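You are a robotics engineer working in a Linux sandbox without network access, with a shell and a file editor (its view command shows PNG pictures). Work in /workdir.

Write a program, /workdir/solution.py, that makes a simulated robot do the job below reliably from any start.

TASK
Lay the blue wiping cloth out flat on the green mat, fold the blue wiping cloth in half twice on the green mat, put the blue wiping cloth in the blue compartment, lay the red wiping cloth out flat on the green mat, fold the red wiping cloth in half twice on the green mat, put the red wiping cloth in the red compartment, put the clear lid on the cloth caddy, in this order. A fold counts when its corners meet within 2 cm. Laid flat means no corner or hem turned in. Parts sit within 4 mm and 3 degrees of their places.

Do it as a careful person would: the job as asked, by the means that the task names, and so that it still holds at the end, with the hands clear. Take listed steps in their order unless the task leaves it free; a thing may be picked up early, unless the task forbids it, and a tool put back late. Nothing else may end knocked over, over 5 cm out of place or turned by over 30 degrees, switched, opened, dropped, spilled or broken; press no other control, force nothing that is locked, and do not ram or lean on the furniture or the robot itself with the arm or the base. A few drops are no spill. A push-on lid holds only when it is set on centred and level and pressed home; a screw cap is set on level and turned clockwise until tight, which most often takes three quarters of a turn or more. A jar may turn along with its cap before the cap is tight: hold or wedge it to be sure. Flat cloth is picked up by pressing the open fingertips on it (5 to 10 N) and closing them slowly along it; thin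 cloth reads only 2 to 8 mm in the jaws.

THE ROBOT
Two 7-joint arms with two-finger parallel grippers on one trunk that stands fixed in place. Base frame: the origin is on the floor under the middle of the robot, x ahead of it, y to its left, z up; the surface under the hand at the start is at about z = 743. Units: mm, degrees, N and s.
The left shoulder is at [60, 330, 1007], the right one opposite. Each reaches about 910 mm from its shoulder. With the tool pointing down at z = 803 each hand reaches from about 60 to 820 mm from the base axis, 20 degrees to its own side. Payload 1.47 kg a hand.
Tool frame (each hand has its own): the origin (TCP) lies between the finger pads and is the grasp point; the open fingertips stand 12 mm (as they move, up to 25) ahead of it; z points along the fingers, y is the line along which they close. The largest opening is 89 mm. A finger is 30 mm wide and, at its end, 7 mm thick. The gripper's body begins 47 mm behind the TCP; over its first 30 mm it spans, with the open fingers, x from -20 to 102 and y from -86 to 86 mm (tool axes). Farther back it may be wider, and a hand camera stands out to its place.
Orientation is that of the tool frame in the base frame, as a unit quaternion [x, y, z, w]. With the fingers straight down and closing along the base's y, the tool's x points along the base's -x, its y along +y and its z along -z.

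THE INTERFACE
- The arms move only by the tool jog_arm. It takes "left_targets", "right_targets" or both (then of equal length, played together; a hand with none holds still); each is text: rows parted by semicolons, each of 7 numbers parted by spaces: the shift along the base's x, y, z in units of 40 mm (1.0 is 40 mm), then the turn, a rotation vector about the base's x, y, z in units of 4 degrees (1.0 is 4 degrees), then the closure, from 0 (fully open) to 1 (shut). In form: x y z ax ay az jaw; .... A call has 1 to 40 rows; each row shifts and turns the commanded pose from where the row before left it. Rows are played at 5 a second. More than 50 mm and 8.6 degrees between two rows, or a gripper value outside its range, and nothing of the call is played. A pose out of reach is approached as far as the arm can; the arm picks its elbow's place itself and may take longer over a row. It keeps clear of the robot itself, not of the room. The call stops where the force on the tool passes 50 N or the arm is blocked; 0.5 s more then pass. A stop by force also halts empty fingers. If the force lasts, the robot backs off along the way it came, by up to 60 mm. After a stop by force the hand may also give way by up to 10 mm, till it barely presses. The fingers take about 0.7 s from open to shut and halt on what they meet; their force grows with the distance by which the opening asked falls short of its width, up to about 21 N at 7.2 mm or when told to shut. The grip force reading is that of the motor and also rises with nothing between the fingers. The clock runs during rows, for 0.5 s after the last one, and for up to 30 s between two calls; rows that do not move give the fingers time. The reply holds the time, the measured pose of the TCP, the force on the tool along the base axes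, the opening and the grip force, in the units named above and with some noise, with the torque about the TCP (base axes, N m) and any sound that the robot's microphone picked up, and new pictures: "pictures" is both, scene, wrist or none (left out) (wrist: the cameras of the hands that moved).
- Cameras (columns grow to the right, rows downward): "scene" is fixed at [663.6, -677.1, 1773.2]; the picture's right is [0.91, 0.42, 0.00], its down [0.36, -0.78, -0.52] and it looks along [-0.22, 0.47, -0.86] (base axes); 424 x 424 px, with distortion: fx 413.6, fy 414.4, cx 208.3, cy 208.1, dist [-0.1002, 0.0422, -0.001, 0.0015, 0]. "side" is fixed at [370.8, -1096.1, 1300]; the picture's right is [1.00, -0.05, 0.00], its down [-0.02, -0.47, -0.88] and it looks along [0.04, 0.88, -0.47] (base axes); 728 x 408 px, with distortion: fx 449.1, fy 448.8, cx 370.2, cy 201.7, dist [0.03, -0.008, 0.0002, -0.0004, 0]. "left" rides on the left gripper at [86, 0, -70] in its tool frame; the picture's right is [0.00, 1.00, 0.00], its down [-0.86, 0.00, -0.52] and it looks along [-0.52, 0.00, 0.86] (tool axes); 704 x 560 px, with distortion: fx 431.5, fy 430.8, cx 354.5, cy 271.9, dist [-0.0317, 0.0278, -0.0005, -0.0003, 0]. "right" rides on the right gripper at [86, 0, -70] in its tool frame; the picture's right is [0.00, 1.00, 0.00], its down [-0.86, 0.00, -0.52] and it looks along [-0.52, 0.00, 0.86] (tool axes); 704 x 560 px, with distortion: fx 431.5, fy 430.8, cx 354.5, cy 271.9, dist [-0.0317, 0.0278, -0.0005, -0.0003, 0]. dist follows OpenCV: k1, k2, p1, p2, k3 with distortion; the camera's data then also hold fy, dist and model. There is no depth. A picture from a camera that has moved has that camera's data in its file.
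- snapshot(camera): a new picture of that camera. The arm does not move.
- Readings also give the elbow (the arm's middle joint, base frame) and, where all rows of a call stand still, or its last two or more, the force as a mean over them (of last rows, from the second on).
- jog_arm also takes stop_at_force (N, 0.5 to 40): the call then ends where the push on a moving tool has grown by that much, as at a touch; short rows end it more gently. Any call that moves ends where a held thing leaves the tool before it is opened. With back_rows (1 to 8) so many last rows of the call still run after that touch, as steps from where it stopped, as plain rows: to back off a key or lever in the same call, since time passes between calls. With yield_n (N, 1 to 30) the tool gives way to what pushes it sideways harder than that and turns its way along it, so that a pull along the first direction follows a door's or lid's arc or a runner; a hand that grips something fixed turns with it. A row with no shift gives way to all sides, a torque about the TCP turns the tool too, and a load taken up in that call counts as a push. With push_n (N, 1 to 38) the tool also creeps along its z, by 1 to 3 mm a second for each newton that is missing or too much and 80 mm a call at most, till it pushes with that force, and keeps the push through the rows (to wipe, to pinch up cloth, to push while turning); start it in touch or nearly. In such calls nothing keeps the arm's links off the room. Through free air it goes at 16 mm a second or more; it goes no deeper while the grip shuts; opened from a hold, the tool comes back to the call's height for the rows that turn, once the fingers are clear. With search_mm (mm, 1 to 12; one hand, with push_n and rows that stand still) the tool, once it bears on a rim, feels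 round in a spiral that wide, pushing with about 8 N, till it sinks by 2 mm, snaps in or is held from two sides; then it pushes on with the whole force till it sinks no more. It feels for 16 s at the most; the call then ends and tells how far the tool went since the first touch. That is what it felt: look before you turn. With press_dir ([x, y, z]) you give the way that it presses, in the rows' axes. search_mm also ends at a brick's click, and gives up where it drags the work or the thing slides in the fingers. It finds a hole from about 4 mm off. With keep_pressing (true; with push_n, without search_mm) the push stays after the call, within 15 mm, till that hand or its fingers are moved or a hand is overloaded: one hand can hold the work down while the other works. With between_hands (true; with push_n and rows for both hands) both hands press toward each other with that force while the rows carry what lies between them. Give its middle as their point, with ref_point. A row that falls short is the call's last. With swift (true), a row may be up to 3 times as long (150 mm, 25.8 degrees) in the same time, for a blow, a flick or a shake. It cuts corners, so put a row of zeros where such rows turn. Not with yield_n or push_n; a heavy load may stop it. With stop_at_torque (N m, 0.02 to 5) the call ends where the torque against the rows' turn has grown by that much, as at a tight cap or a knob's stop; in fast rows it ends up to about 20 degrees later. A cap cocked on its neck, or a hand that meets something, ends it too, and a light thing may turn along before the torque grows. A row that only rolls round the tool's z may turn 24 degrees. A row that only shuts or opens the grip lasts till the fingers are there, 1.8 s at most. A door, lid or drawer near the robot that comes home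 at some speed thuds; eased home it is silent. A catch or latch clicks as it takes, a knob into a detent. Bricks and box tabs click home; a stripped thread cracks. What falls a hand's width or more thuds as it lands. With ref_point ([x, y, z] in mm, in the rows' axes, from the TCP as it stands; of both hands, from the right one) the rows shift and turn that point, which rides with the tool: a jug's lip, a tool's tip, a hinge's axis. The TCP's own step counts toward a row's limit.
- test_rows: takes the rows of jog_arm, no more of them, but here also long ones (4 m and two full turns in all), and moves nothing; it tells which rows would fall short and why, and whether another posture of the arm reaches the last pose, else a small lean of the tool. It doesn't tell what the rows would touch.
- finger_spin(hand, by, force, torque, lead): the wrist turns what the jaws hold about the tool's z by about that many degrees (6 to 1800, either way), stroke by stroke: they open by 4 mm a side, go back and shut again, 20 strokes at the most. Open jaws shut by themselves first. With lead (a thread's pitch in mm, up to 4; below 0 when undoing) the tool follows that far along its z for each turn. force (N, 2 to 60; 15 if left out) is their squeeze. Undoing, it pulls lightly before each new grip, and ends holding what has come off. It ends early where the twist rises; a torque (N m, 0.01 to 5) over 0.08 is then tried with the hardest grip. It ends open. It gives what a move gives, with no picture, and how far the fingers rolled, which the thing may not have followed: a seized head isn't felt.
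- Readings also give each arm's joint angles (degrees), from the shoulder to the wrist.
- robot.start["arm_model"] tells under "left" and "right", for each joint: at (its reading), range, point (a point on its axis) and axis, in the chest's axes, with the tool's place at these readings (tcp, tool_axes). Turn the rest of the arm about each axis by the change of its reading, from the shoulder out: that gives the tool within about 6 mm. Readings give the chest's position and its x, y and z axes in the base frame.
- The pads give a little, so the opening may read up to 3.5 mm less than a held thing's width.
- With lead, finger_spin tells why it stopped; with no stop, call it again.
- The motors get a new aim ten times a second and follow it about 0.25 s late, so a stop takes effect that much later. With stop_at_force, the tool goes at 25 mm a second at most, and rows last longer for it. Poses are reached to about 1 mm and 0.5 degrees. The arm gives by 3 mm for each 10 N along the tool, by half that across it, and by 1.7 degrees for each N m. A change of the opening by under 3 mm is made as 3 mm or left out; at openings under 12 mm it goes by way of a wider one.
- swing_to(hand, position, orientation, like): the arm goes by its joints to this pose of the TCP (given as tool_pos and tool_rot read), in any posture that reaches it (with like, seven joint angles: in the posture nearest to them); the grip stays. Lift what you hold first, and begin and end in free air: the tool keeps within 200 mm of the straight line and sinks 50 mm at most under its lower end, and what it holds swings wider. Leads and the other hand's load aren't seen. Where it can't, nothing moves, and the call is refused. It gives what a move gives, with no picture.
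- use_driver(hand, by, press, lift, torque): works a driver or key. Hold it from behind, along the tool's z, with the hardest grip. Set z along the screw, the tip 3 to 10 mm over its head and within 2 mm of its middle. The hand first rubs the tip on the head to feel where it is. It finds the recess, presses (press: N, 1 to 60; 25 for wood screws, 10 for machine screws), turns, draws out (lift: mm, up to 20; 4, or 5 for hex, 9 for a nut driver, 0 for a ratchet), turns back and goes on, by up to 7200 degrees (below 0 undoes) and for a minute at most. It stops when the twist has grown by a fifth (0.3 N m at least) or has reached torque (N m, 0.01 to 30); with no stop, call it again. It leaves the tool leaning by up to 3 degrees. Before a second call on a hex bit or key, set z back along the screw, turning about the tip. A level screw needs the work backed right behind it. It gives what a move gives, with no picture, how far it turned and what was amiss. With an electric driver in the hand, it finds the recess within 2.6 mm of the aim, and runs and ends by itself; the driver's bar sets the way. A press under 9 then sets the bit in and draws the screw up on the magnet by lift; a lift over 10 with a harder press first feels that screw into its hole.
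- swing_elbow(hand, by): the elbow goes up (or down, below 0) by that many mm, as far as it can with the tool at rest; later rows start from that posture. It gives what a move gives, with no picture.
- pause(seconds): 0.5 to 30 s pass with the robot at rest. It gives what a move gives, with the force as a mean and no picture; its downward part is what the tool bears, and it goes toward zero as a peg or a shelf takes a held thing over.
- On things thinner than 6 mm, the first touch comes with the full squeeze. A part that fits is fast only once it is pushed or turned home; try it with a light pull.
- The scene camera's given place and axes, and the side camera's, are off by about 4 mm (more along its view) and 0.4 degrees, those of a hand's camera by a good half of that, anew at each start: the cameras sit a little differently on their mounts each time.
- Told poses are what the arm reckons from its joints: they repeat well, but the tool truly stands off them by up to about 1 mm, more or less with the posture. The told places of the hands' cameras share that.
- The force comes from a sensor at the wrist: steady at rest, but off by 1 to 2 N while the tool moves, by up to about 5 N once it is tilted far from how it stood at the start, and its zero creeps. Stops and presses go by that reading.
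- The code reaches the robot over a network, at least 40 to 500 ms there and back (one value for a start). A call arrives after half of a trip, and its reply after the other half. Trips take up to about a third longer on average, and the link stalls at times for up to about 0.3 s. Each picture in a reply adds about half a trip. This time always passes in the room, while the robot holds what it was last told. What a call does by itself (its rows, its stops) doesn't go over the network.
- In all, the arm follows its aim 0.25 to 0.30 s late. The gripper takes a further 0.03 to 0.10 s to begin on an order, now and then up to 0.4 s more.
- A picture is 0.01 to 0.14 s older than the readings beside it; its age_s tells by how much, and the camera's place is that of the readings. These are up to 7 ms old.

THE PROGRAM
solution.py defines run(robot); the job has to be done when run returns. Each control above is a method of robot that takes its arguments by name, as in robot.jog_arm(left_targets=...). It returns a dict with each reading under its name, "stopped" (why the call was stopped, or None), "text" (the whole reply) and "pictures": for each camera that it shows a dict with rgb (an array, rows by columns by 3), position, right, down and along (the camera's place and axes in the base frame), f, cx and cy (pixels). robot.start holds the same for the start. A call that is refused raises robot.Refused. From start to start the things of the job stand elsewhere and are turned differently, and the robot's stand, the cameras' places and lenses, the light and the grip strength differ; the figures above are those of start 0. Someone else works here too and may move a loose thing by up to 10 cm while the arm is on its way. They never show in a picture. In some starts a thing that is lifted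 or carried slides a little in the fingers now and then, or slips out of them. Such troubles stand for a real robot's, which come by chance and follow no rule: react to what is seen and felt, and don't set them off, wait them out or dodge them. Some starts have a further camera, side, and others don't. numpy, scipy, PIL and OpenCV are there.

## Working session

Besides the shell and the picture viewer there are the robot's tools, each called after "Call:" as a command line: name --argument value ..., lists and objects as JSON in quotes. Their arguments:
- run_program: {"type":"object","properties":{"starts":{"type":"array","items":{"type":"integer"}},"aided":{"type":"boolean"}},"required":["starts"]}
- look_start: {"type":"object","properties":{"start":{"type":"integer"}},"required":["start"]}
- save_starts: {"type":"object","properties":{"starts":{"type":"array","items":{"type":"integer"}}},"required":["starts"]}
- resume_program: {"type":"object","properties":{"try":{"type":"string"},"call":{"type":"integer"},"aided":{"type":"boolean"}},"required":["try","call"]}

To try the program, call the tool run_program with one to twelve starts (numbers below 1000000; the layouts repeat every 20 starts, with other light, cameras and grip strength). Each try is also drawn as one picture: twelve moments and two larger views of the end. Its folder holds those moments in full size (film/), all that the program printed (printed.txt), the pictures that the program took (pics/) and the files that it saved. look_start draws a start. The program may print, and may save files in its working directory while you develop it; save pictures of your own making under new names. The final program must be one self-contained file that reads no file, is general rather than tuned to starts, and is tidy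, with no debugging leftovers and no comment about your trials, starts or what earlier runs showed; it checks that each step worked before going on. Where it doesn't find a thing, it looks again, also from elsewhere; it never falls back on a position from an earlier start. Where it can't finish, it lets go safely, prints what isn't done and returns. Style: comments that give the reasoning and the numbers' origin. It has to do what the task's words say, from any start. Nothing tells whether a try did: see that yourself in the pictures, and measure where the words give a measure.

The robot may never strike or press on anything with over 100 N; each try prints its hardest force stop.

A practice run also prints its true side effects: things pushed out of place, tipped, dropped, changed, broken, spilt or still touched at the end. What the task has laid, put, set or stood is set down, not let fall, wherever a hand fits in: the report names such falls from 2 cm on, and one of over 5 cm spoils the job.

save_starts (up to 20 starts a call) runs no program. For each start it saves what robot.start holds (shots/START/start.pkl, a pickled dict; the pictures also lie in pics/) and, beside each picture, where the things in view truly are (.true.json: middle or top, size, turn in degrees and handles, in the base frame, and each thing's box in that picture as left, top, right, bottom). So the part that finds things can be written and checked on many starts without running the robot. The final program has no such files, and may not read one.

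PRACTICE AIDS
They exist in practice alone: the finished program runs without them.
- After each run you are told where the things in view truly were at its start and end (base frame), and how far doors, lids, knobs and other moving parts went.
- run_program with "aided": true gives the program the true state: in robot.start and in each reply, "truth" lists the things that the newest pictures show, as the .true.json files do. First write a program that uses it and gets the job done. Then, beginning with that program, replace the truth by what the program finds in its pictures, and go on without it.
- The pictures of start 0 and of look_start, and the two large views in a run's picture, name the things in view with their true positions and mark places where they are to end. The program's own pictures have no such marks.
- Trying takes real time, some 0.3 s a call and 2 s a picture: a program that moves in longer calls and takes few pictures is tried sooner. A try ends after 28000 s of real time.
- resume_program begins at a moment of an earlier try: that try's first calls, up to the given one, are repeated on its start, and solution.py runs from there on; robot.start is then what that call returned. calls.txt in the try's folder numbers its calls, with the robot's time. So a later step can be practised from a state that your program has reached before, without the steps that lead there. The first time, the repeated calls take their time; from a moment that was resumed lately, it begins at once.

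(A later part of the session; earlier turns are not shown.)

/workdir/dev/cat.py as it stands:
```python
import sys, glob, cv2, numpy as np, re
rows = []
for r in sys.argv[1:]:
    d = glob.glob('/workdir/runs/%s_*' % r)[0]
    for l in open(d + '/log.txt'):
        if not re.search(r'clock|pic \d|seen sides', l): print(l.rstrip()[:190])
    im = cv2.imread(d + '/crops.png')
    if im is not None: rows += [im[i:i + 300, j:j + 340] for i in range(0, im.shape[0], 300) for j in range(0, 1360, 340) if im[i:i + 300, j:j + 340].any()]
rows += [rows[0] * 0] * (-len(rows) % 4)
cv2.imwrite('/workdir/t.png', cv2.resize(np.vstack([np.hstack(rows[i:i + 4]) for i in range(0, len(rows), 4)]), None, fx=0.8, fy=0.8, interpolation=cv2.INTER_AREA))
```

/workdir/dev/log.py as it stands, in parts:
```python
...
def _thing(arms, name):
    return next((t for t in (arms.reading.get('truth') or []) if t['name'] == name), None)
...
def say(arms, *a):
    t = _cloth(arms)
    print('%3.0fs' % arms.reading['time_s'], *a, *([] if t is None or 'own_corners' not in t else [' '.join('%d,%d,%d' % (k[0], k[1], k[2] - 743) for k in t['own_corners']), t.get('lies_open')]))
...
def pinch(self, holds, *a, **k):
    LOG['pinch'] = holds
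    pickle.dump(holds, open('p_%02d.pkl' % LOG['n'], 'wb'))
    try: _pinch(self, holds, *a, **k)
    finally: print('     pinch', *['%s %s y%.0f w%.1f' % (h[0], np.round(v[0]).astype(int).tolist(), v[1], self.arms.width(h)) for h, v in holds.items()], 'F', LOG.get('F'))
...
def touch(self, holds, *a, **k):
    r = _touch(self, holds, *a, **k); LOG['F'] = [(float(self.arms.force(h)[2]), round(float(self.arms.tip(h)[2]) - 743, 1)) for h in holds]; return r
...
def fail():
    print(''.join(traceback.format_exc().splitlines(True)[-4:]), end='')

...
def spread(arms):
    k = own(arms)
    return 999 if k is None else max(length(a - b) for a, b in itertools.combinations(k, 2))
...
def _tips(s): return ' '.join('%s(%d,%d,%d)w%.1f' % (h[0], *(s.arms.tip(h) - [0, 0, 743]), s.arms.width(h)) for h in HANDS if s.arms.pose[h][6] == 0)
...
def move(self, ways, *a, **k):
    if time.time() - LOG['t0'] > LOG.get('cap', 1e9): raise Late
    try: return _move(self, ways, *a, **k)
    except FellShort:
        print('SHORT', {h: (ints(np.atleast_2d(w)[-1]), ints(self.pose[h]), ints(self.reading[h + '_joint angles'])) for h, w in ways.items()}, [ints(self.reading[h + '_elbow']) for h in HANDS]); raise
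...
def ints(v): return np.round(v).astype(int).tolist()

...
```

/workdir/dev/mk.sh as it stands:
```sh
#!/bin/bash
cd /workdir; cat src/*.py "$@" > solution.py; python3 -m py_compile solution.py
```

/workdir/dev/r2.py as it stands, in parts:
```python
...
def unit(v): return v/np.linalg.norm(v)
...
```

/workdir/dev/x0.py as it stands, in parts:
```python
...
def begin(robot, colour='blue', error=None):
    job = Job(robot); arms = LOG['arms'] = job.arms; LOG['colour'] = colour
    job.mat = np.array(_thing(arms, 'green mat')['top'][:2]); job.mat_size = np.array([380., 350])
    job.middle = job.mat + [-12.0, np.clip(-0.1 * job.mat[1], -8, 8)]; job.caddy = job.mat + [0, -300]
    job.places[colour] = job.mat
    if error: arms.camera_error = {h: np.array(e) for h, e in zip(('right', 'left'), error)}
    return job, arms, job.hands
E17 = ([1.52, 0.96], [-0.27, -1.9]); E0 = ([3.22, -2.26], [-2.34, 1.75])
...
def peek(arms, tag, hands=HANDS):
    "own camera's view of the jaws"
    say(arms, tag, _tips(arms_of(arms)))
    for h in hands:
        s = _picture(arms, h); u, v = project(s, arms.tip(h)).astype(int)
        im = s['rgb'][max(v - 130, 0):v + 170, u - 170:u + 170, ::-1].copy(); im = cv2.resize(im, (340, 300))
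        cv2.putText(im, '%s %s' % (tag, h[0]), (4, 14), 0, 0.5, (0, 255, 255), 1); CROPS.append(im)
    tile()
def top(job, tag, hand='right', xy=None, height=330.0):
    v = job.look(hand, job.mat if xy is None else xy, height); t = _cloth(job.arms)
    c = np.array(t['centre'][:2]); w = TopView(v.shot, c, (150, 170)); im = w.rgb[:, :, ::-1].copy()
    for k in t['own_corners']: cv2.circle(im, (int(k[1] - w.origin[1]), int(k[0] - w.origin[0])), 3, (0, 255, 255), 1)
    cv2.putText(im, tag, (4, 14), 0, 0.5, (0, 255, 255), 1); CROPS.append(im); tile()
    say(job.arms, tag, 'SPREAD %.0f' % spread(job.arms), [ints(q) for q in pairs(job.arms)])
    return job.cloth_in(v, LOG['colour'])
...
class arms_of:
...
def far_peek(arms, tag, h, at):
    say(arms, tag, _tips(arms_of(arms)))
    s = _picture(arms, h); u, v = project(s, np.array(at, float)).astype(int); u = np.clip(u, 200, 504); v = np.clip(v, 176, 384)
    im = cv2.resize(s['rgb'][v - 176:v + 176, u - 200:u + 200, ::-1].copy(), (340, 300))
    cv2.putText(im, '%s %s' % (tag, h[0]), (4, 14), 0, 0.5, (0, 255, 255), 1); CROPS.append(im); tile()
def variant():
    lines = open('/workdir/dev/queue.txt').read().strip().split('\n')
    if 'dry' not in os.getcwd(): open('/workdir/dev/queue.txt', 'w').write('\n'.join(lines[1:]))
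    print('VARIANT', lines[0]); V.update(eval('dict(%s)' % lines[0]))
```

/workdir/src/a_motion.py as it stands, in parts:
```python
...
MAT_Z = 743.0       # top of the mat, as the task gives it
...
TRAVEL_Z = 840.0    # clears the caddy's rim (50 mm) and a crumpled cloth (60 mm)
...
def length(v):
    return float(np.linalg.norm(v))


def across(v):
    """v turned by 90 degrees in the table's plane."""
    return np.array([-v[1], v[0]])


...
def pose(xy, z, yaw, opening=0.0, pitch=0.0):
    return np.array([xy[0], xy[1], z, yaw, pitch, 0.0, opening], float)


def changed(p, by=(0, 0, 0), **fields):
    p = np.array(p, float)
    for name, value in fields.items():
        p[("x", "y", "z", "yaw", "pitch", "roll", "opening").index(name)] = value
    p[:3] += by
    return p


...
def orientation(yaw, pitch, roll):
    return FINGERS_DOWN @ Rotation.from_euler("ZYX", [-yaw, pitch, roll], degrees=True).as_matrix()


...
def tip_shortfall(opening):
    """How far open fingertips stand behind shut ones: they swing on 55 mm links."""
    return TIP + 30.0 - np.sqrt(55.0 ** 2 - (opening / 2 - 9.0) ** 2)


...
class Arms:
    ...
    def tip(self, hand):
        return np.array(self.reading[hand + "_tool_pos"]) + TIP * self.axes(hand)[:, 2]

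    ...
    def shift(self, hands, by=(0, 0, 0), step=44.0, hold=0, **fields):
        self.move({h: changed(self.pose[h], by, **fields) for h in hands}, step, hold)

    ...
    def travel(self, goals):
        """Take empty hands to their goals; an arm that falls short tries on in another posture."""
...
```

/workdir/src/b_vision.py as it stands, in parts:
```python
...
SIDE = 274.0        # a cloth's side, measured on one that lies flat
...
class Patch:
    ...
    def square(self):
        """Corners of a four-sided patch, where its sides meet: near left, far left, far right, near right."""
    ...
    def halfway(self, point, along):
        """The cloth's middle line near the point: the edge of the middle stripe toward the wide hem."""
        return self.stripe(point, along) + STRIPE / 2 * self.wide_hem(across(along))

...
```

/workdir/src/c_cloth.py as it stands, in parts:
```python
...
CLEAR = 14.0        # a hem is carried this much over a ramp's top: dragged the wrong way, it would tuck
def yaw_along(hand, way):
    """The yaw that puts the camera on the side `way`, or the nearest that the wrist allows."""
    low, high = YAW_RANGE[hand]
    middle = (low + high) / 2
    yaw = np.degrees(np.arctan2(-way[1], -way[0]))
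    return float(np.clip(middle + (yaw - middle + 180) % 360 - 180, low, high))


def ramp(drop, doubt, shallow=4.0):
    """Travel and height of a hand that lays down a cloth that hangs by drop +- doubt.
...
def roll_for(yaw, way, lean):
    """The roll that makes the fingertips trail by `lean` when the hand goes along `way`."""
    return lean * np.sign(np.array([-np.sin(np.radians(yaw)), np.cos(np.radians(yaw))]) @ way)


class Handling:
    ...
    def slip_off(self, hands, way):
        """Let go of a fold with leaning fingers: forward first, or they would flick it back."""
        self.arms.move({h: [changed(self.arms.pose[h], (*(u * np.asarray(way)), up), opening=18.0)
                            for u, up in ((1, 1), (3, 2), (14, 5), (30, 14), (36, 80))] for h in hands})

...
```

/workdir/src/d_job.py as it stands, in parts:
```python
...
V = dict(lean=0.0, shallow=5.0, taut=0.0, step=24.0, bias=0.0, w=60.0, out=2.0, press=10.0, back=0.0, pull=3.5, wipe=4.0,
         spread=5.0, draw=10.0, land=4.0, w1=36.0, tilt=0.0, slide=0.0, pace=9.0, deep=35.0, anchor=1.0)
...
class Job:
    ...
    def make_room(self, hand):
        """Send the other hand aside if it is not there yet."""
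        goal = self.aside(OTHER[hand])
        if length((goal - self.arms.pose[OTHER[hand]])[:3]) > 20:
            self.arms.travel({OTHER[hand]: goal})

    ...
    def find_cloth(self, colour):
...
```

View /workdir/t.png

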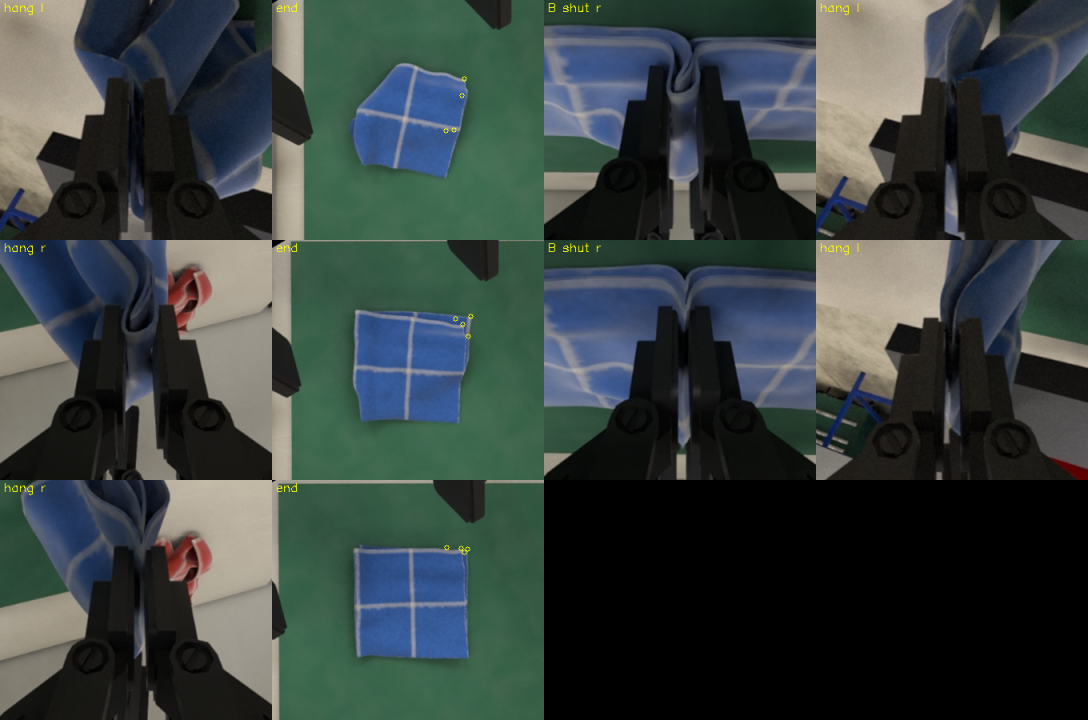

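```bash
cd /workdir; tail -2 runs/033_start17/calls.txt; tail -1 runs/030_start17/calls.txt
cat > dev/x2.py <<'E'
def run(robot):
    job, arms, hands = begin(robot, error=E17)
    V.update(w=50, ina=18, pa0=0, pa=0, diag=0, press=10, drag=60, land=6, wopen=60); variant()
    try:
        cloth = job.find_cloth('blue'); say(arms, 'before', 'SPREAD %.0f' % spread(arms))
        place = np.array(_thing(arms, 'blue compartment')['top'][:2]) if _thing(arms, 'blue compartment') else job.mat + [-95, -305]
        nl, fl, fr, nr = cloth.square(); centre = (nl + fl + fr + nr) / 4
        if V['diag']: line = unit(nl - fr); A = fr + (V['ina'] + 18) * line
        else: line = across(unit(fr - nr)); A = (fr + nr) / 2 + V['ina'] * line
        ya = yaw_along('right', -line)
        arms.travel({'left': pose(centre + [0, 290], MAT_Z + 110, 90.0, 89.0, 80.0)})
        hands.pinch({'right': (A, ya)}, V['w'], V['press'], MAT_Z + 3, pitch={'right': V['pa0']}, pace=6.0)
        peek(arms, 'pinched', ['right'])
        arms.move({'right': changed(arms.pose['right'], z=MAT_Z + 135, pitch=V['pa'])}, 20.0, hold=2)
        far_peek(arms, 'hang', 'left', [*centre, MAT_Z + 100])
        end = place + (A - centre); here = arms.pose['right']
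        way = [changed(here, x=xy[0], y=xy[1], z=MAT_Z + z) for xy, z in ((end + V['drag'] * line, 135), (end + 0.6 * V['drag'] * line, 70), (end + 0.1 * V['drag'] * line, 25))]
        way += [changed(here, x=end[0], y=end[1], z=MAT_Z + V['land'], pitch=0.0)]
        arms.move({'right': way}, 20.0)
        peek(arms, 'laid', ['right'])
        arms.move({'right': [changed(way[-1], (0, 0, -tip_shortfall(w)), opening=w, yaw=ya + 0.6 * (k % 2)) for k, w in enumerate(np.linspace(13, V['wopen'], 5))] + [changed(way[-1], (0, 0, up), opening=V['wopen']) for up in (10, 100)]})
        top(job, 'end', xy=place)
    except Exception: fail()
E
cat > dev/queue.txt <<'E'
diag=0
diag=1, w=40
E
DEV="dev/log.py dev/x0.py dev/x2.py" python3 dev/dry.py "run(job.robot)" runs/028_start17/k_11.pkl; tail -3 /tmp/dry/log.txt; dev/mk.sh dev/log.py dev/x0.py dev/x2.py
```

```text
76 184.9 s jog_arm
77 185.0 s snapshot
82 188.6 s snapshot
uns/028_start17/k_11.pkl ok 0s
 36s laid r(390,-267,6)w2.0 380,142,1 409,170,4 391,145,6 381,131,6 0.28
 43s pic 3 right 380,142,1 409,170,4 391,145,6 381,131,6 0.28
 43s end SPREAD 48 [[18, 25, -2], [-1, 11, -5]] 380,142,1 409,170,4 391,145,6 381,131,6 0.28
```

Call:
resume_program --try "033_start17" --call 77 --aided true

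```text
start 17: the program ran to its end; ended at 217 s after 16 calls; force stops 0; side effects: none; picture: runs/034_start17/film.png
truly, at the start (base frame, mm): blue wiping cloth middle [405.0, 321.0, 760.0], its own corners [[373.0, 414.0, 741.0], [381.0, 323.0, 741.0], [357.0, 247.0, 753.0], [505.0, 359.0, 742.0]], 28% lying open; green mat top [489.0, 95.0, 743.0], turned -90.0 degrees; blue compartment top [394.0, -210.0, 744.0], turned -90.0 degrees; red wiping cloth middle [690.0, 369.0, 758.0], its own corners [[601.0, 394.0, 756.0], [668.0, 355.0, 741.0], [662.0, 307.0, 744.0], [713.0, 466.0, 741.0]], 24% lying open; red compartment top [575.0, -210.0, 744.0], turned -90.0 degrees; clear lid middle [540.0, -446.0, 758.0], turned 99.0 degrees; cloth caddy middle [484.0, -210.0, 765.0], turned -90.0 degrees
truly, at the end (base frame, mm): blue wiping cloth middle [401.0, -194.0, 757.0], its own corners [[371.0, -159.0, 745.0], [413.0, -122.0, 795.0], [406.0, -124.0, 801.0], [340.0, -194.0, 745.0]], 27% lying open; green mat top [489.0, 95.0, 743.0], turned -90.0 degrees; blue compartment top [393.0, -210.0, 744.0], turned -90.0 degrees; red wiping cloth middle [690.0, 369.0, 758.0], its own corners [[601.0, 394.0, 756.0], [668.0, 355.0, 741.0], [662.0, 307.0, 744.0], [713.0, 466.0, 741.0]], 24% lying open; red compartment top [574.0, -210.0, 744.0], turned -90.0 degrees; clear lid middle [540.0, -446.0, 758.0], turned 99.0 degrees; cloth caddy middle [484.0, -210.0, 765.0], turned -90.0 degrees
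```

Call:
resume_program --try "033_start17" --call 77 --aided true

```text
start 17: the program ran to its end; ended at 215 s after 16 calls; force stops 0; side effects: none; picture: runs/035_start17/film.png
truly, at the start (base frame, mm): blue wiping cloth middle [405.0, 321.0, 760.0], its own corners [[373.0, 414.0, 741.0], [381.0, 323.0, 741.0], [357.0, 247.0, 753.0], [505.0, 359.0, 742.0]], 28% lying open; green mat top [489.0, 95.0, 743.0], turned -90.0 degrees; blue compartment top [394.0, -210.0, 744.0], turned -90.0 degrees; red wiping cloth middle [690.0, 369.0, 758.0], its own corners [[601.0, 394.0, 756.0], [668.0, 355.0, 741.0], [662.0, 307.0, 744.0], [713.0, 466.0, 741.0]], 24% lying open; red compartment top [575.0, -210.0, 744.0], turned -90.0 degrees; clear lid middle [540.0, -446.0, 758.0], turned 99.0 degrees; cloth caddy middle [484.0, -210.0, 765.0], turned -90.0 degrees
truly, at the end (base frame, mm): blue wiping cloth middle [415.0, -172.0, 757.0], its own corners [[383.0, -126.0, 799.0], [393.0, -132.0, 818.0], [401.0, -151.0, 815.0], [409.0, -135.0, 767.0]], 22% lying open; green mat top [489.0, 95.0, 743.0], turned -90.0 degrees; blue compartment top [394.0, -210.0, 744.0], turned -90.0 degrees; red wiping cloth middle [690.0, 369.0, 758.0], its own corners [[601.0, 394.0, 756.0], [668.0, 355.0, 741.0], [662.0, 307.0, 744.0], [713.0, 466.0, 741.0]], 24% lying open; red compartment top [575.0, -210.0, 744.0], turned -90.0 degrees; clear lid middle [540.0, -446.0, 758.0], turned 99.0 degrees; cloth caddy middle [484.0, -210.0, 765.0], turned -90.0 degrees
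```

```bash
cd /workdir; python3 dev/cat.py 034 035
```

```text
VARIANT diag=0
186s before SPREAD 26 384,136,1 390,158,1 386,162,2 385,154,5 0.27
     pinch r [450, 38] y-269 w10.5 F [(7.1, 1.4)]
202s pinched r(449,37,18)w10.5 387,130,1 391,153,1 387,157,2 389,144,5 0.24
204s hang r(450,38,135)w10.5 431,6,4 399,60,1 388,66,1 406,66,55 0.15
209s laid r(391,-263,7)w10.5 371,-159,2 414,-122,54 408,-124,61 342,-191,2 0.24
217s end SPREAD 114 [[7, 2, -6], [-31, -35, 0]] 371,-159,2 413,-122,52 406,-124,58 340,-194,2 0.27
VARIANT diag=1, w=40
186s before SPREAD 26 384,136,1 390,158,1 386,162,2 385,154,5 0.27
     pinch r [495, 48] y-227 w1.7 F [(9.0, 2.8)]
201s pinched r(494,47,16)w1.7 382,133,1 386,156,1 388,158,3 387,149,5 0.25
203s hang r(495,47,135)w1.7 451,88,1 460,109,1 464,112,3 482,90,17 0.15
209s laid r(437,-253,8)w1.7 383,-126,56 393,-132,75 401,-152,72 409,-135,25 0.22
215s end SPREAD 54 [[26, -9, -32], [8, -19, -3]] 383,-126,56 393,-132,75 401,-151,72 409,-135,24 0.22
```

View /workdir/t.png

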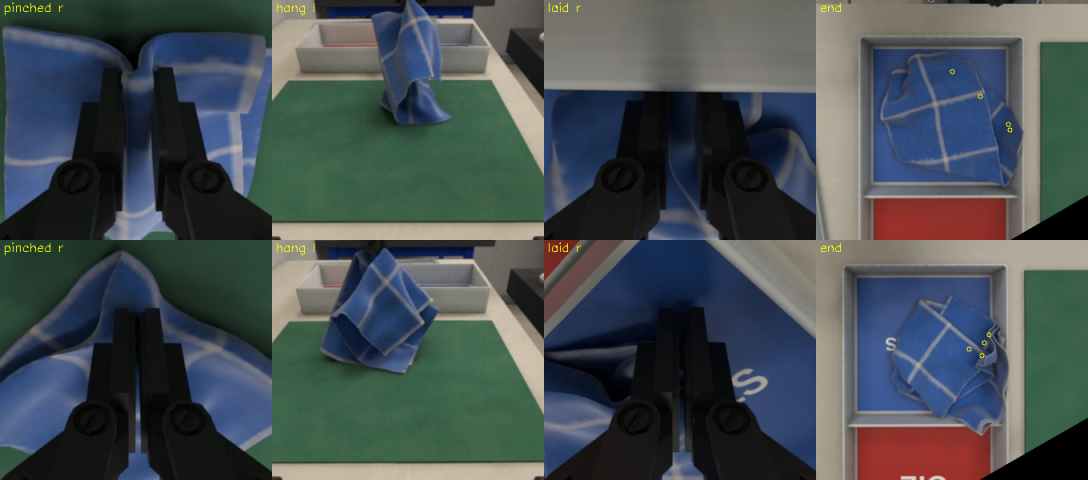

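```bash
cd /workdir
cat > dev/x2.py <<'E'
def run(robot):
    job, arms, hands = begin(robot, error=E17)
    V.update(deep=35, out=8, press=4, roll=0, roll1=0, rise=0); variant()
    try:
        cloth = job.find_cloth('blue'); say(arms, 'before', 'SPREAD %.0f' % spread(arms))
        place = job.mat + [-95, -305]
        nl, fl, fr, nr = cloth.square(); centre = (nl + fl + fr + nr) / 4
        line = unit(fr - nr); inward = across(line); back = (fr + nr) / 2
        yaw, W = yaw_along('right', line), V['deep'] + V['out']
        job.make_room('right')
        r0 = roll_for(yaw, -inward, V['roll']); r1 = roll_for(yaw, -inward, V['roll1'])
        p = hands.touch({'right': changed(pose(back + (W / 2 - V['out']) * inward, MAT_Z + 2, yaw, W), roll=r0)}, {'right': V['press']})['right']
        peek(arms, 'down', ['right'])
        # the inner fingertip stays where it is
        sign = np.sign(orientation(*p[3:6])[:2, 1] @ inward)
        def inner(p): 
            A = orientation(*p[3:6]); return p[:3] + sign * p[6] / 2 * A[:, 1] - tip_shortfall(p[6]) * A[:, 2]
        def at(w, k):
            u = (W - w) / W
            q = changed(p, opening=w, roll=r0 + u * (r1 - r0), yaw=yaw + 0.6 * (k % 2)); q[:3] += inner(p) - inner(q) + [0, 0, V['rise'] * u]; return q
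        ws = np.linspace(W, 13, 7)[1:]
        arms.move({'right': [at(w, k) for k, w in enumerate(ws[:3], 1)]}); peek(arms, 'half', ['right'])
        arms.move({'right': [at(w, k) for k, w in enumerate([*ws[3:], 0, 0, 0])]}); peek(arms, 'shut', ['right'])
        tail = length((nl + fl) / 2 - back) - V['deep']
        wall, end = place + [0, 88], tail + 14
        way = [pose(wall - [0, u], MAT_Z + z, -180.0) for u, z in
               ((-55, tail + 35), (0, tail + 12), (0.4 * tail, 46 + 0.35 * tail), (0.8 * tail, 60), (end - 6, 42), (end + 4, 24), (end + 4, 11))]
        arms.move({"right": [changed(arms.pose["right"], z=way[0][2]), way[0]]}, 30.0, hold=1)
        say(arms, 'hang', _tips(arms_of(arms)))
        arms.move({"right": way[1:]}, 16.0); say(arms, 'laid', _tips(arms_of(arms)))
        arms.move({"right": [changed(way[-1], (0, -u, up), opening=20.0) for u, up in ((1, 0), (3, 1), (12, 6), (14, 30), (10, 110))]})
        top(job, 'end', xy=place)
    except Exception: fail()
E
cat > dev/queue.txt <<'E'
deep=35, roll=6, roll1=6
deep=30, roll=25, roll1=-10, press=3
E
DEV="dev/log.py dev/x0.py dev/x2.py" python3 dev/dry.py "run(job.robot)" runs/028_start17/k_11.pkl; tail -3 /tmp/dry/log.txt; dev/mk.sh dev/log.py dev/x0.py dev/x2.py
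```

```text
uns/028_start17/k_11.pkl ok 0s
 31s laid r(393,-256,10)w2.0 380,142,1 409,170,4 391,145,6 381,131,6 0.28
 34s pic 3 right 380,142,1 409,170,4 391,145,6 381,131,6 0.28
 34s end SPREAD 48 [[18, 25, -2], [-1, 11, -5]] 380,142,1 409,170,4 391,145,6 381,131,6 0.28
```

Call:
resume_program --try "033_start17" --call 77 --aided true

```text
start 17: the program ran to its end; ended at 207 s after 16 calls; force stops 0; side effects: none; picture: runs/036_start17/film.png
truly, at the start (base frame, mm): blue wiping cloth middle [405.0, 321.0, 760.0], its own corners [[373.0, 414.0, 741.0], [381.0, 323.0, 741.0], [357.0, 247.0, 753.0], [505.0, 359.0, 742.0]], 28% lying open; green mat top [489.0, 95.0, 743.0], turned -90.0 degrees; blue compartment top [394.0, -210.0, 744.0], turned -90.0 degrees; red wiping cloth middle [690.0, 369.0, 758.0], its own corners [[601.0, 394.0, 756.0], [668.0, 355.0, 741.0], [662.0, 307.0, 744.0], [713.0, 466.0, 741.0]], 24% lying open; red compartment top [575.0, -210.0, 744.0], turned -90.0 degrees; clear lid middle [540.0, -446.0, 758.0], turned 99.0 degrees; cloth caddy middle [484.0, -210.0, 765.0], turned -90.0 degrees
truly, at the end (base frame, mm): blue wiping cloth middle [393.0, -203.0, 748.0], its own corners [[323.0, -152.0, 745.0], [324.0, -137.0, 746.0], [326.0, -135.0, 748.0], [328.0, -144.0, 750.0]], 27% lying open; green mat top [489.0, 95.0, 743.0], turned -90.0 degrees; blue compartment top [393.0, -210.0, 744.0], turned -90.0 degrees; red wiping cloth middle [690.0, 369.0, 758.0], its own corners [[601.0, 394.0, 756.0], [668.0, 355.0, 741.0], [662.0, 307.0, 744.0], [713.0, 466.0, 741.0]], 24% lying open; red compartment top [574.0, -210.0, 744.0], turned -90.0 degrees; clear lid middle [540.0, -446.0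, 758.0], turned 99.0 degrees; cloth caddy middle [484.0, -210.0, 765.0], turned -90.0 degrees
```

Call:
resume_program --try "033_start17" --call 77 --aided true

```text
start 17: the program ran to its end; ended at 209 s after 17 calls; force stops 0; side effects: none; picture: runs/037_start17/film.png
truly, at the start (base frame, mm): blue wiping cloth middle [405.0, 321.0, 760.0], its own corners [[373.0, 414.0, 741.0], [381.0, 323.0, 741.0], [357.0, 247.0, 753.0], [505.0, 359.0, 742.0]], 28% lying open; green mat top [489.0, 95.0, 743.0], turned -90.0 degrees; blue compartment top [394.0, -210.0, 744.0], turned -90.0 degrees; red wiping cloth middle [690.0, 369.0, 758.0], its own corners [[601.0, 394.0, 756.0], [668.0, 355.0, 741.0], [662.0, 307.0, 744.0], [713.0, 466.0, 741.0]], 24% lying open; red compartment top [575.0, -210.0, 744.0], turned -90.0 degrees; clear lid middle [540.0, -446.0, 758.0], turned 99.0 degrees; cloth caddy middle [484.0, -210.0, 765.0], turned -90.0 degrees
truly, at the end (base frame, mm): blue wiping cloth middle [394.0, -202.0, 748.0], its own corners [[325.0, -148.0, 745.0], [328.0, -133.0, 746.0], [332.0, -129.0, 748.0], [331.0, -137.0, 750.0]], 26% lying open; green mat top [489.0, 95.0, 743.0], turned -90.0 degrees; blue compartment top [393.0, -210.0, 744.0], turned -90.0 degrees; red wiping cloth middle [690.0, 369.0, 758.0], its own corners [[601.0, 394.0, 756.0], [668.0, 355.0, 741.0], [662.0, 307.0, 744.0], [713.0, 466.0, 741.0]], 24% lying open; red compartment top [574.0, -210.0, 744.0], turned -90.0 degrees; clear lid middle [540.0, -446.0, 758.0], turned 99.0 degrees; cloth caddy middle [484.0, -210.0, 765.0], turned -90.0 degrees
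```

```bash
cd /workdir; python3 dev/cat.py 036 037
```

```text
VARIANT deep=35, roll=6, roll1=6
186s before SPREAD 26 384,136,1 390,158,1 386,162,2 385,154,5 0.27
192s down  384,136,1 390,158,1 386,162,2 385,155,5 0.26
194s half  383,135,1 389,158,1 384,161,2 383,154,5 0.26
196s shut r(450,55,5)w6.5 376,141,1 380,164,1 375,167,2 379,152,6 0.24
199s hang r(394,-67,141)w5.1 335,-84,36 332,-71,20 333,-65,19 336,-52,33 0.08
203s laid r(394,-247,10)w6.1 323,-152,2 324,-137,3 326,-135,5 328,-144,7 0.23
207s end SPREAD 18 [[-2, -2, -2], [-5, -8, -5]] 323,-152,2 324,-137,3 326,-135,5 328,-144,7 0.27
VARIANT deep=30, roll=25, roll1=-10, press=3
186s before SPREAD 26 384,136,1 390,158,1 386,162,2 385,154,5 0.27
194s down  384,136,1 390,158,1 386,162,2 385,154,5 0.27
195s half  384,136,1 390,158,1 386,162,2 385,154,5 0.26
197s shut r(450,48,16)w3.1 383,142,1 389,165,1 385,168,2 384,161,5 0.24
201s hang r(394,-66,147)w3.1 333,-83,30 334,-77,13 337,-72,12 334,-63,25 0.07
205s laid r(395,-252,11)w3.1 325,-148,2 328,-133,3 332,-129,5 331,-137,7 0.24
209s end SPREAD 20 [[-4, -4, -2], [-6, -11, -5]] 325,-148,2 328,-133,3 332,-129,5 331,-137,7 0.26
```

View /workdir/t.png

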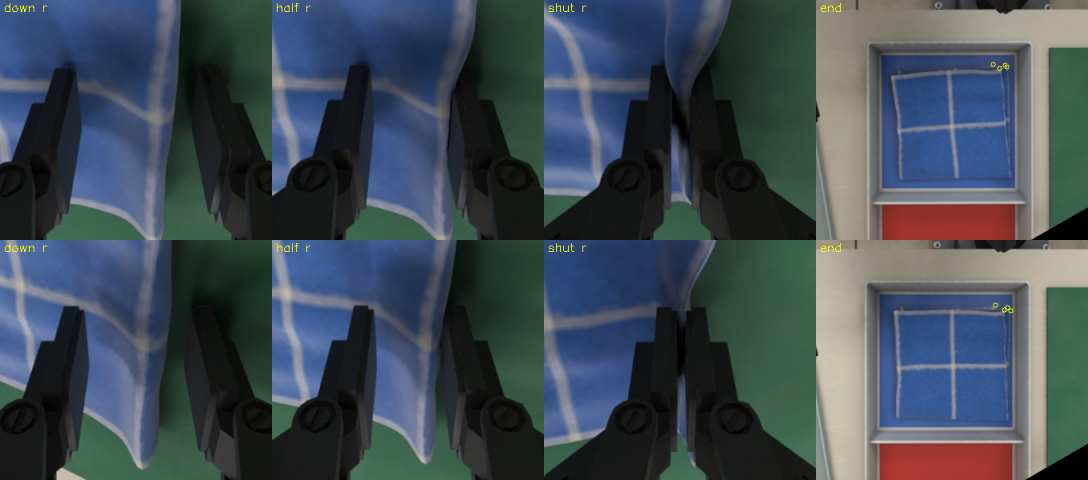

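```bash
cd /workdir
cat > dev/x1.py <<'E'
def run(robot):
    job, arms, hands = begin(robot, error=E17)
    V.update(lean=30, shallow=3, land=4, step=24, w=50, up=12, pa=-20, pb=-20, zb=26, inb=24, ina=18, pa0=0, tail=30, wb=60, press=10); variant()
    try:
        cloth = job.find_cloth('blue')
        ends = cloth.square()
        far, near = (ends[1] + ends[2]) / 2, (ends[0] + ends[3]) / 2
        line = unit(far - near)
        far, near = (cloth.halfway(p, line) for p in (far - 29 * line, near + 27 * line))
        line = unit(far - near); A = far + (29 - V['ina']) * line; B = near + (V['inb'] - 27) * line
        ya, yb = yaw_along('left', line), yaw_along('right', -line)
        arms.travel({'right': pose(B - 90 * line, MAT_Z + 80, yb, V['wb'], V['pb']), 'left': pose(A, TRAVEL_Z, ya, V['w'], V['pa0'])})
        hands.pinch({'left': (A, ya)}, V['w'], V['press'], MAT_Z + 1, pitch={'left': V['pa0']}, pace=6.0)
        arms.shift(['left'], (0, 0, V['up']), pitch=V['pa'])
        say(arms, 'A', _tips(arms_of(arms)))
        arms.move({'right': [pose(B - 10 * line, MAT_Z + 70, yb, V['wb'], V['pb']), pose(B, MAT_Z + V['zb'], yb, V['wb'], V['pb'])]}, 25.0)
        peek(arms, 'B down', ['right'])
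        arms.move({'right': [pose(B, MAT_Z + V['zb'], yb + 0.6 * (k % 2), w, V['pb']) for k, w in enumerate((45, 30, 20, 13, 0, 0, 0))]}, 20.0)
        peek(arms, 'B shut', ['right'])
        places = {'left': (A[0], 180.0, V['pa']), 'right': (A[0] - length(A - B), 0.0, V['pb'])}
        points = ramp(SIDE / 2 - V['w'] / 2 - 5, 12, V['shallow'])
        start = job.mat[1] + points[-1][0] + V['tail'] - 45; ways = {}; low = min(arms.pose[h][2] for h in places)
        dz = {h: arms.pose[h][2] - low for h in places}
        for h, (x, yaw, pitch) in places.items():
            t = pose((x, start), MAT_Z + points[0][1] + CLEAR + dz[h], yaw, 0.0, pitch)
            ways[h] = [changed(arms.pose[h], z=t[2]), changed(t, roll=roll_for(yaw, (0, -1), V['lean']))]
        arms.move(ways, 32.0, hold=3)
        say(arms, 'hang', _tips(arms_of(arms)))
        land = V['land'] + 5 + V['lean'] / 6; end = points[-1][0]
        points += [(end + V['tail'] * 0.7, 20), (end + V['tail'], land)]
        arms.move({h: [changed(arms.pose[h], (0, -u, 0), z=MAT_Z + z + dz[h]) for u, z in points] for h in places}, V['step'])
        peek(arms, 'laid', ['right'])
        hands.slip_off(places, (0, -1))
        arms.move({h: changed(arms.pose[h], (60 * s, 0, 30)) for h, s in (('left', 1), ('right', -1))})
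        top(job, 'end')
    except Exception: fail()
E
cat > dev/queue.txt <<'E'
w=50
w=38, up=12, zb=24, lean=15, tail=60
E
DEV="dev/log.py dev/x0.py dev/x1.py" python3 dev/dry.py "run(job.robot)" runs/028_start17/k_10.pkl; tail -1 /tmp/dry/log.txt; dev/mk.sh dev/log.py dev/x0.py dev/x1.py
```

```text
uns/028_start17/k_10.pkl ok 0s
 48s end SPREAD 273 [[0, 1, -2], [-3, 0, -5]] 388,-51,6 385,-51,1 384,222,1 384,221,3 0.5
```

Call:
resume_program --try "028_start17" --call 57 --aided true

```text
start 17: the program ran to its end; ended at 187 s after 22 calls; force stops 0; side effects: none; picture: runs/038_start17/film.png
truly, at the start (base frame, mm): blue wiping cloth middle [405.0, 321.0, 760.0], its own corners [[373.0, 414.0, 741.0], [381.0, 323.0, 741.0], [357.0, 247.0, 753.0], [505.0, 359.0, 742.0]], 28% lying open; green mat top [489.0, 95.0, 743.0], turned -90.0 degrees; blue compartment top [394.0, -210.0, 744.0], turned -90.0 degrees; red wiping cloth middle [690.0, 369.0, 758.0], its own corners [[601.0, 394.0, 756.0], [668.0, 355.0, 741.0], [662.0, 307.0, 744.0], [713.0, 466.0, 741.0]], 24% lying open; red compartment top [575.0, -210.0, 744.0], turned -90.0 degrees; clear lid middle [540.0, -446.0, 758.0], turned 99.0 degrees; cloth caddy middle [484.0, -210.0, 765.0], turned -90.0 degrees
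truly, at the end (base frame, mm): blue wiping cloth middle [451.0, 104.0, 747.0], its own corners [[395.0, 162.0, 744.0], [401.0, 182.0, 744.0], [394.0, 185.0, 746.0], [389.0, 175.0, 748.0]], 27% lying open; green mat top [489.0, 95.0, 743.0], turned -90.0 degrees; blue compartment top [394.0, -210.0, 744.0], turned -90.0 degrees; red wiping cloth middle [690.0, 369.0, 758.0], its own corners [[601.0, 394.0, 756.0], [668.0, 355.0, 741.0], [662.0, 307.0, 744.0], [713.0, 466.0, 741.0]], 24% lying open; red compartment top [575.0, -210.0, 744.0], turned -90.0 degrees; clear lid middle [540.0, -446.0, 758.0], turned 99.0 degrees; cloth caddy middle [484.0, -210.0, 765.0], turned -90.0 degrees
```

Call:
resume_program --try "028_start17" --call 57 --aided true

```text
start 17: the program ran to its end; ended at 181 s after 19 calls; force stops 0; side effects: none; picture: runs/039_start17/film.png
truly, at the start (base frame, mm): blue wiping cloth middle [405.0, 321.0, 760.0], its own corners [[373.0, 414.0, 741.0], [381.0, 323.0, 741.0], [357.0, 247.0, 753.0], [505.0, 359.0, 742.0]], 28% lying open; green mat top [489.0, 95.0, 743.0], turned -90.0 degrees; blue compartment top [394.0, -210.0, 744.0], turned -90.0 degrees; red wiping cloth middle [690.0, 369.0, 758.0], its own corners [[601.0, 394.0, 756.0], [668.0, 355.0, 741.0], [662.0, 307.0, 744.0], [713.0, 466.0, 741.0]], 24% lying open; red compartment top [575.0, -210.0, 744.0], turned -90.0 degrees; clear lid middle [540.0, -446.0, 758.0], turned 99.0 degrees; cloth caddy middle [484.0, -210.0, 765.0], turned -90.0 degrees
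truly, at the end (base frame, mm): blue wiping cloth middle [454.0, 104.0, 751.0], its own corners [[402.0, 163.0, 744.0], [396.0, 174.0, 744.0], [394.0, 179.0, 745.0], [394.0, 173.0, 748.0]], 26% lying open; green mat top [489.0, 95.0, 743.0], turned -90.0 degrees; blue compartment top [394.0, -210.0, 744.0], turned -90.0 degrees; red wiping cloth middle [690.0, 369.0, 758.0], its own corners [[601.0, 394.0, 756.0], [668.0, 355.0, 741.0], [662.0, 307.0, 744.0], [713.0, 466.0, 741.0]], 24% lying open; red compartment top [575.0, -210.0, 744.0], turned -90.0 degrees; clear lid middle [540.0, -446.0, 758.0], turned 99.0 degrees; cloth caddy middle [484.0, -210.0, 765.0], turned -90.0 degrees
```

```bash
cd /workdir; python3 dev/cat.py 038 039
```

```text
VARIANT w=50
     pinch l [504, 88] y181 w3.7 F [(7.5, -0.2)]
161s A l(502,86,28)w3.7 413,-43,6 410,-45,1 400,213,1 400,212,3 0.43
163s B down l(503,87,28)w3.7 413,-43,6 410,-45,1 400,213,1 400,212,3 0.44
165s B shut l(503,87,28)w3.7 r(408,87,26)w4.1 404,-34,6 400,-36,1 396,207,1 396,205,3 0.42
169s hang l(502,256,135)w3.7 r(409,257,133)w4.1 418,253,8 405,256,1 409,259,1 404,278,13 0.09
172s laid l(502,48,16)w3.7 r(408,51,15)w4.1 394,157,1 399,178,1 392,180,3 388,171,5 0.25
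187s end SPREAD 23 [[7, -3, -2], [6, -13, -4]] 395,162,1 401,182,1 394,185,3 389,175,5 0.27
VARIANT w=38, up=12, zb=24, lean=15, tail=60
     pinch l [504, 88] y181 w5.1 F [(7.7, 1.3)]
161s A l(502,86,28)w4.8 405,-37,6 401,-38,1 401,212,1 402,210,3 0.43
163s B down l(503,87,28)w4.8 405,-37,6 401,-38,1 401,212,1 402,209,3 0.43
165s B shut l(503,87,28)w4.8 r(408,87,24)w4.4 403,-34,6 399,-35,1 398,208,1 398,205,3 0.42
169s hang l(503,292,143)w4.8 r(408,294,139)w4.1 416,296,16 407,303,7 411,307,6 411,318,18 0.1
172s laid l(503,49,15)w4.8 r(408,50,12)w4.1 400,160,1 394,171,1 392,176,2 393,170,5 0.24
181s end SPREAD 18 [[2, -5, -1], [8, -10, -4]] 402,163,1 396,174,1 394,179,2 394,173,5 0.26
```

View /workdir/t.png

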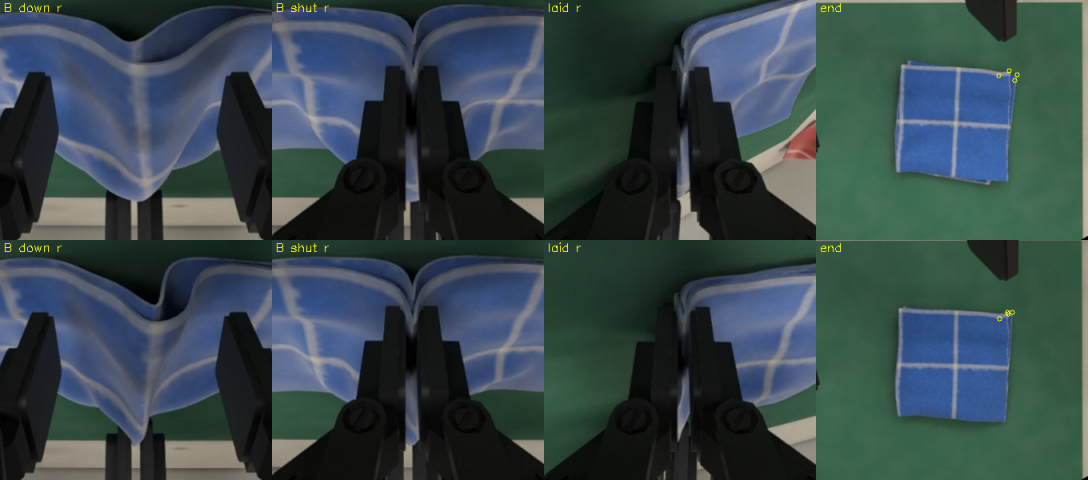

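```bash
cd /workdir; cat dev/queue.txt; ls runs | tail -4
```

```text
036_start17
037_start17
038_start17
039_start17
```

```bash
cd /workdir; tail -1 runs/038_start17/calls.txt
cat > dev/x3.py <<'E'
def run(robot):
    job, arms, hands = begin(robot, error=E17)
    V.update(push=24, press=2, roll=0, pin=0); variant()
    try:
        cloth = job.find_cloth('blue'); say(arms, 'before', 'SPREAD %.0f' % spread(arms))
        nl, fl, fr, nr = cloth.square(); line = unit(fl - nl); inward = -across(line)
        job.make_room('right')
        yaw = yaw_along('right', line)
        p = hands.touch({'right': changed(pose(nl + 22 * line - 16 * inward, MAT_Z - 1.5, yaw), roll=roll_for(yaw, inward, V['roll']))}, {'right': V['press']})['right']
        peek(arms, 'down', ['right'])
        for k in (1, 2, 3):
            arms.move({'right': changed(p, (*((9 + 10 * k) * inward), 0))}, 4.0, hold=1)
            say(arms, 'push %d' % (10 * k), ints(arms.tip('right') - [0, 0, 743]))
            if k > 1: peek(arms, 'push %d' % (10 * k), ['right'])
        arms.move({'right': [changed(arms.pose['right'], (*(-u * inward), up)) for u, up in ((10, 2), (16, 8), (16, 60))]}, 10.0)
        top(job, 'end')
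    except Exception: fail()
E
cat > dev/queue.txt <<'E'
roll=0
E
DEV="dev/log.py dev/x0.py dev/x3.py" python3 dev/dry.py "run(job.robot)" runs/028_start17/k_11.pkl; tail -1 /tmp/dry/log.txt; dev/mk.sh dev/log.py dev/x0.py dev/x3.py
```

```text
79 186.7 s snapshot
uns/028_start17/k_11.pkl ok 0s
 27s end SPREAD 48 [[18, 25, -2], [-1, 11, -5]] 380,142,1 409,170,4 391,145,6 381,131,6 0.28
```

Call:
resume_program --try "038_start17" --call 79 --aided true

```text
start 17: the program ran to its end; ended at 202 s after 13 calls; force stops 0; side effects: none; picture: runs/040_start17/film.png
truly, at the start (base frame, mm): blue wiping cloth middle [405.0, 321.0, 760.0], its own corners [[373.0, 414.0, 741.0], [381.0, 323.0, 741.0], [357.0, 247.0, 753.0], [505.0, 359.0, 742.0]], 28% lying open; green mat top [489.0, 95.0, 743.0], turned -90.0 degrees; blue compartment top [394.0, -210.0, 744.0], turned -90.0 degrees; red wiping cloth middle [690.0, 369.0, 758.0], its own corners [[601.0, 394.0, 756.0], [668.0, 355.0, 741.0], [662.0, 307.0, 744.0], [713.0, 466.0, 741.0]], 24% lying open; red compartment top [575.0, -210.0, 744.0], turned -90.0 degrees; clear lid middle [540.0, -446.0, 758.0], turned 99.0 degrees; cloth caddy middle [484.0, -210.0, 765.0], turned -90.0 degrees
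truly, at the end (base frame, mm): blue wiping cloth middle [455.0, 91.0, 747.0], its own corners [[394.0, 144.0, 744.0], [397.0, 163.0, 744.0], [391.0, 164.0, 746.0], [386.0, 155.0, 748.0]], 27% lying open; green mat top [489.0, 95.0, 743.0], turned -90.0 degrees; blue compartment top [394.0, -210.0, 744.0], turned -90.0 degrees; red wiping cloth middle [690.0, 369.0, 758.0], its own corners [[601.0, 394.0, 756.0], [668.0, 355.0, 741.0], [662.0, 307.0, 744.0], [713.0, 466.0, 741.0]], 24% lying open; red compartment top [575.0, -210.0, 744.0], turned -90.0 degrees; clear lid middle [540.0, -446.0, 758.0], turned 99.0 degrees; cloth caddy middle [484.0, -210.0, 765.0], turned -90.0 degrees
```

```bash
cd /workdir; python3 dev/cat.py 040
```

```text
VARIANT roll=0
188s before SPREAD 23 395,162,1 401,182,1 394,185,3 389,175,5 0.27
192s down r(417,198,0)w0.0 395,162,1 401,182,1 394,185,3 389,175,5 0.27
194s push 10 [415, 180, 0] 396,159,1 399,172,1 393,174,2 388,166,12 0.27
196s push 20 [414, 170, 0] 395,152,1 398,162,1 392,164,2 388,156,12 0.26
196s push 20 r(414,169,0)w0.0 395,152,1 398,162,1 392,164,2 388,156,12 0.26
197s push 30 [413, 160, -1] 394,142,1 397,152,1 391,154,2 386,145,11 0.26
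197s push 30 r(412,160,0)w0.0 394,142,1 397,152,1 391,154,2 386,145,11 0.26
202s end SPREAD 20 [[6, -1, -2], [8, -11, -4]] 394,144,1 397,163,1 391,164,3 386,155,5 0.27
```

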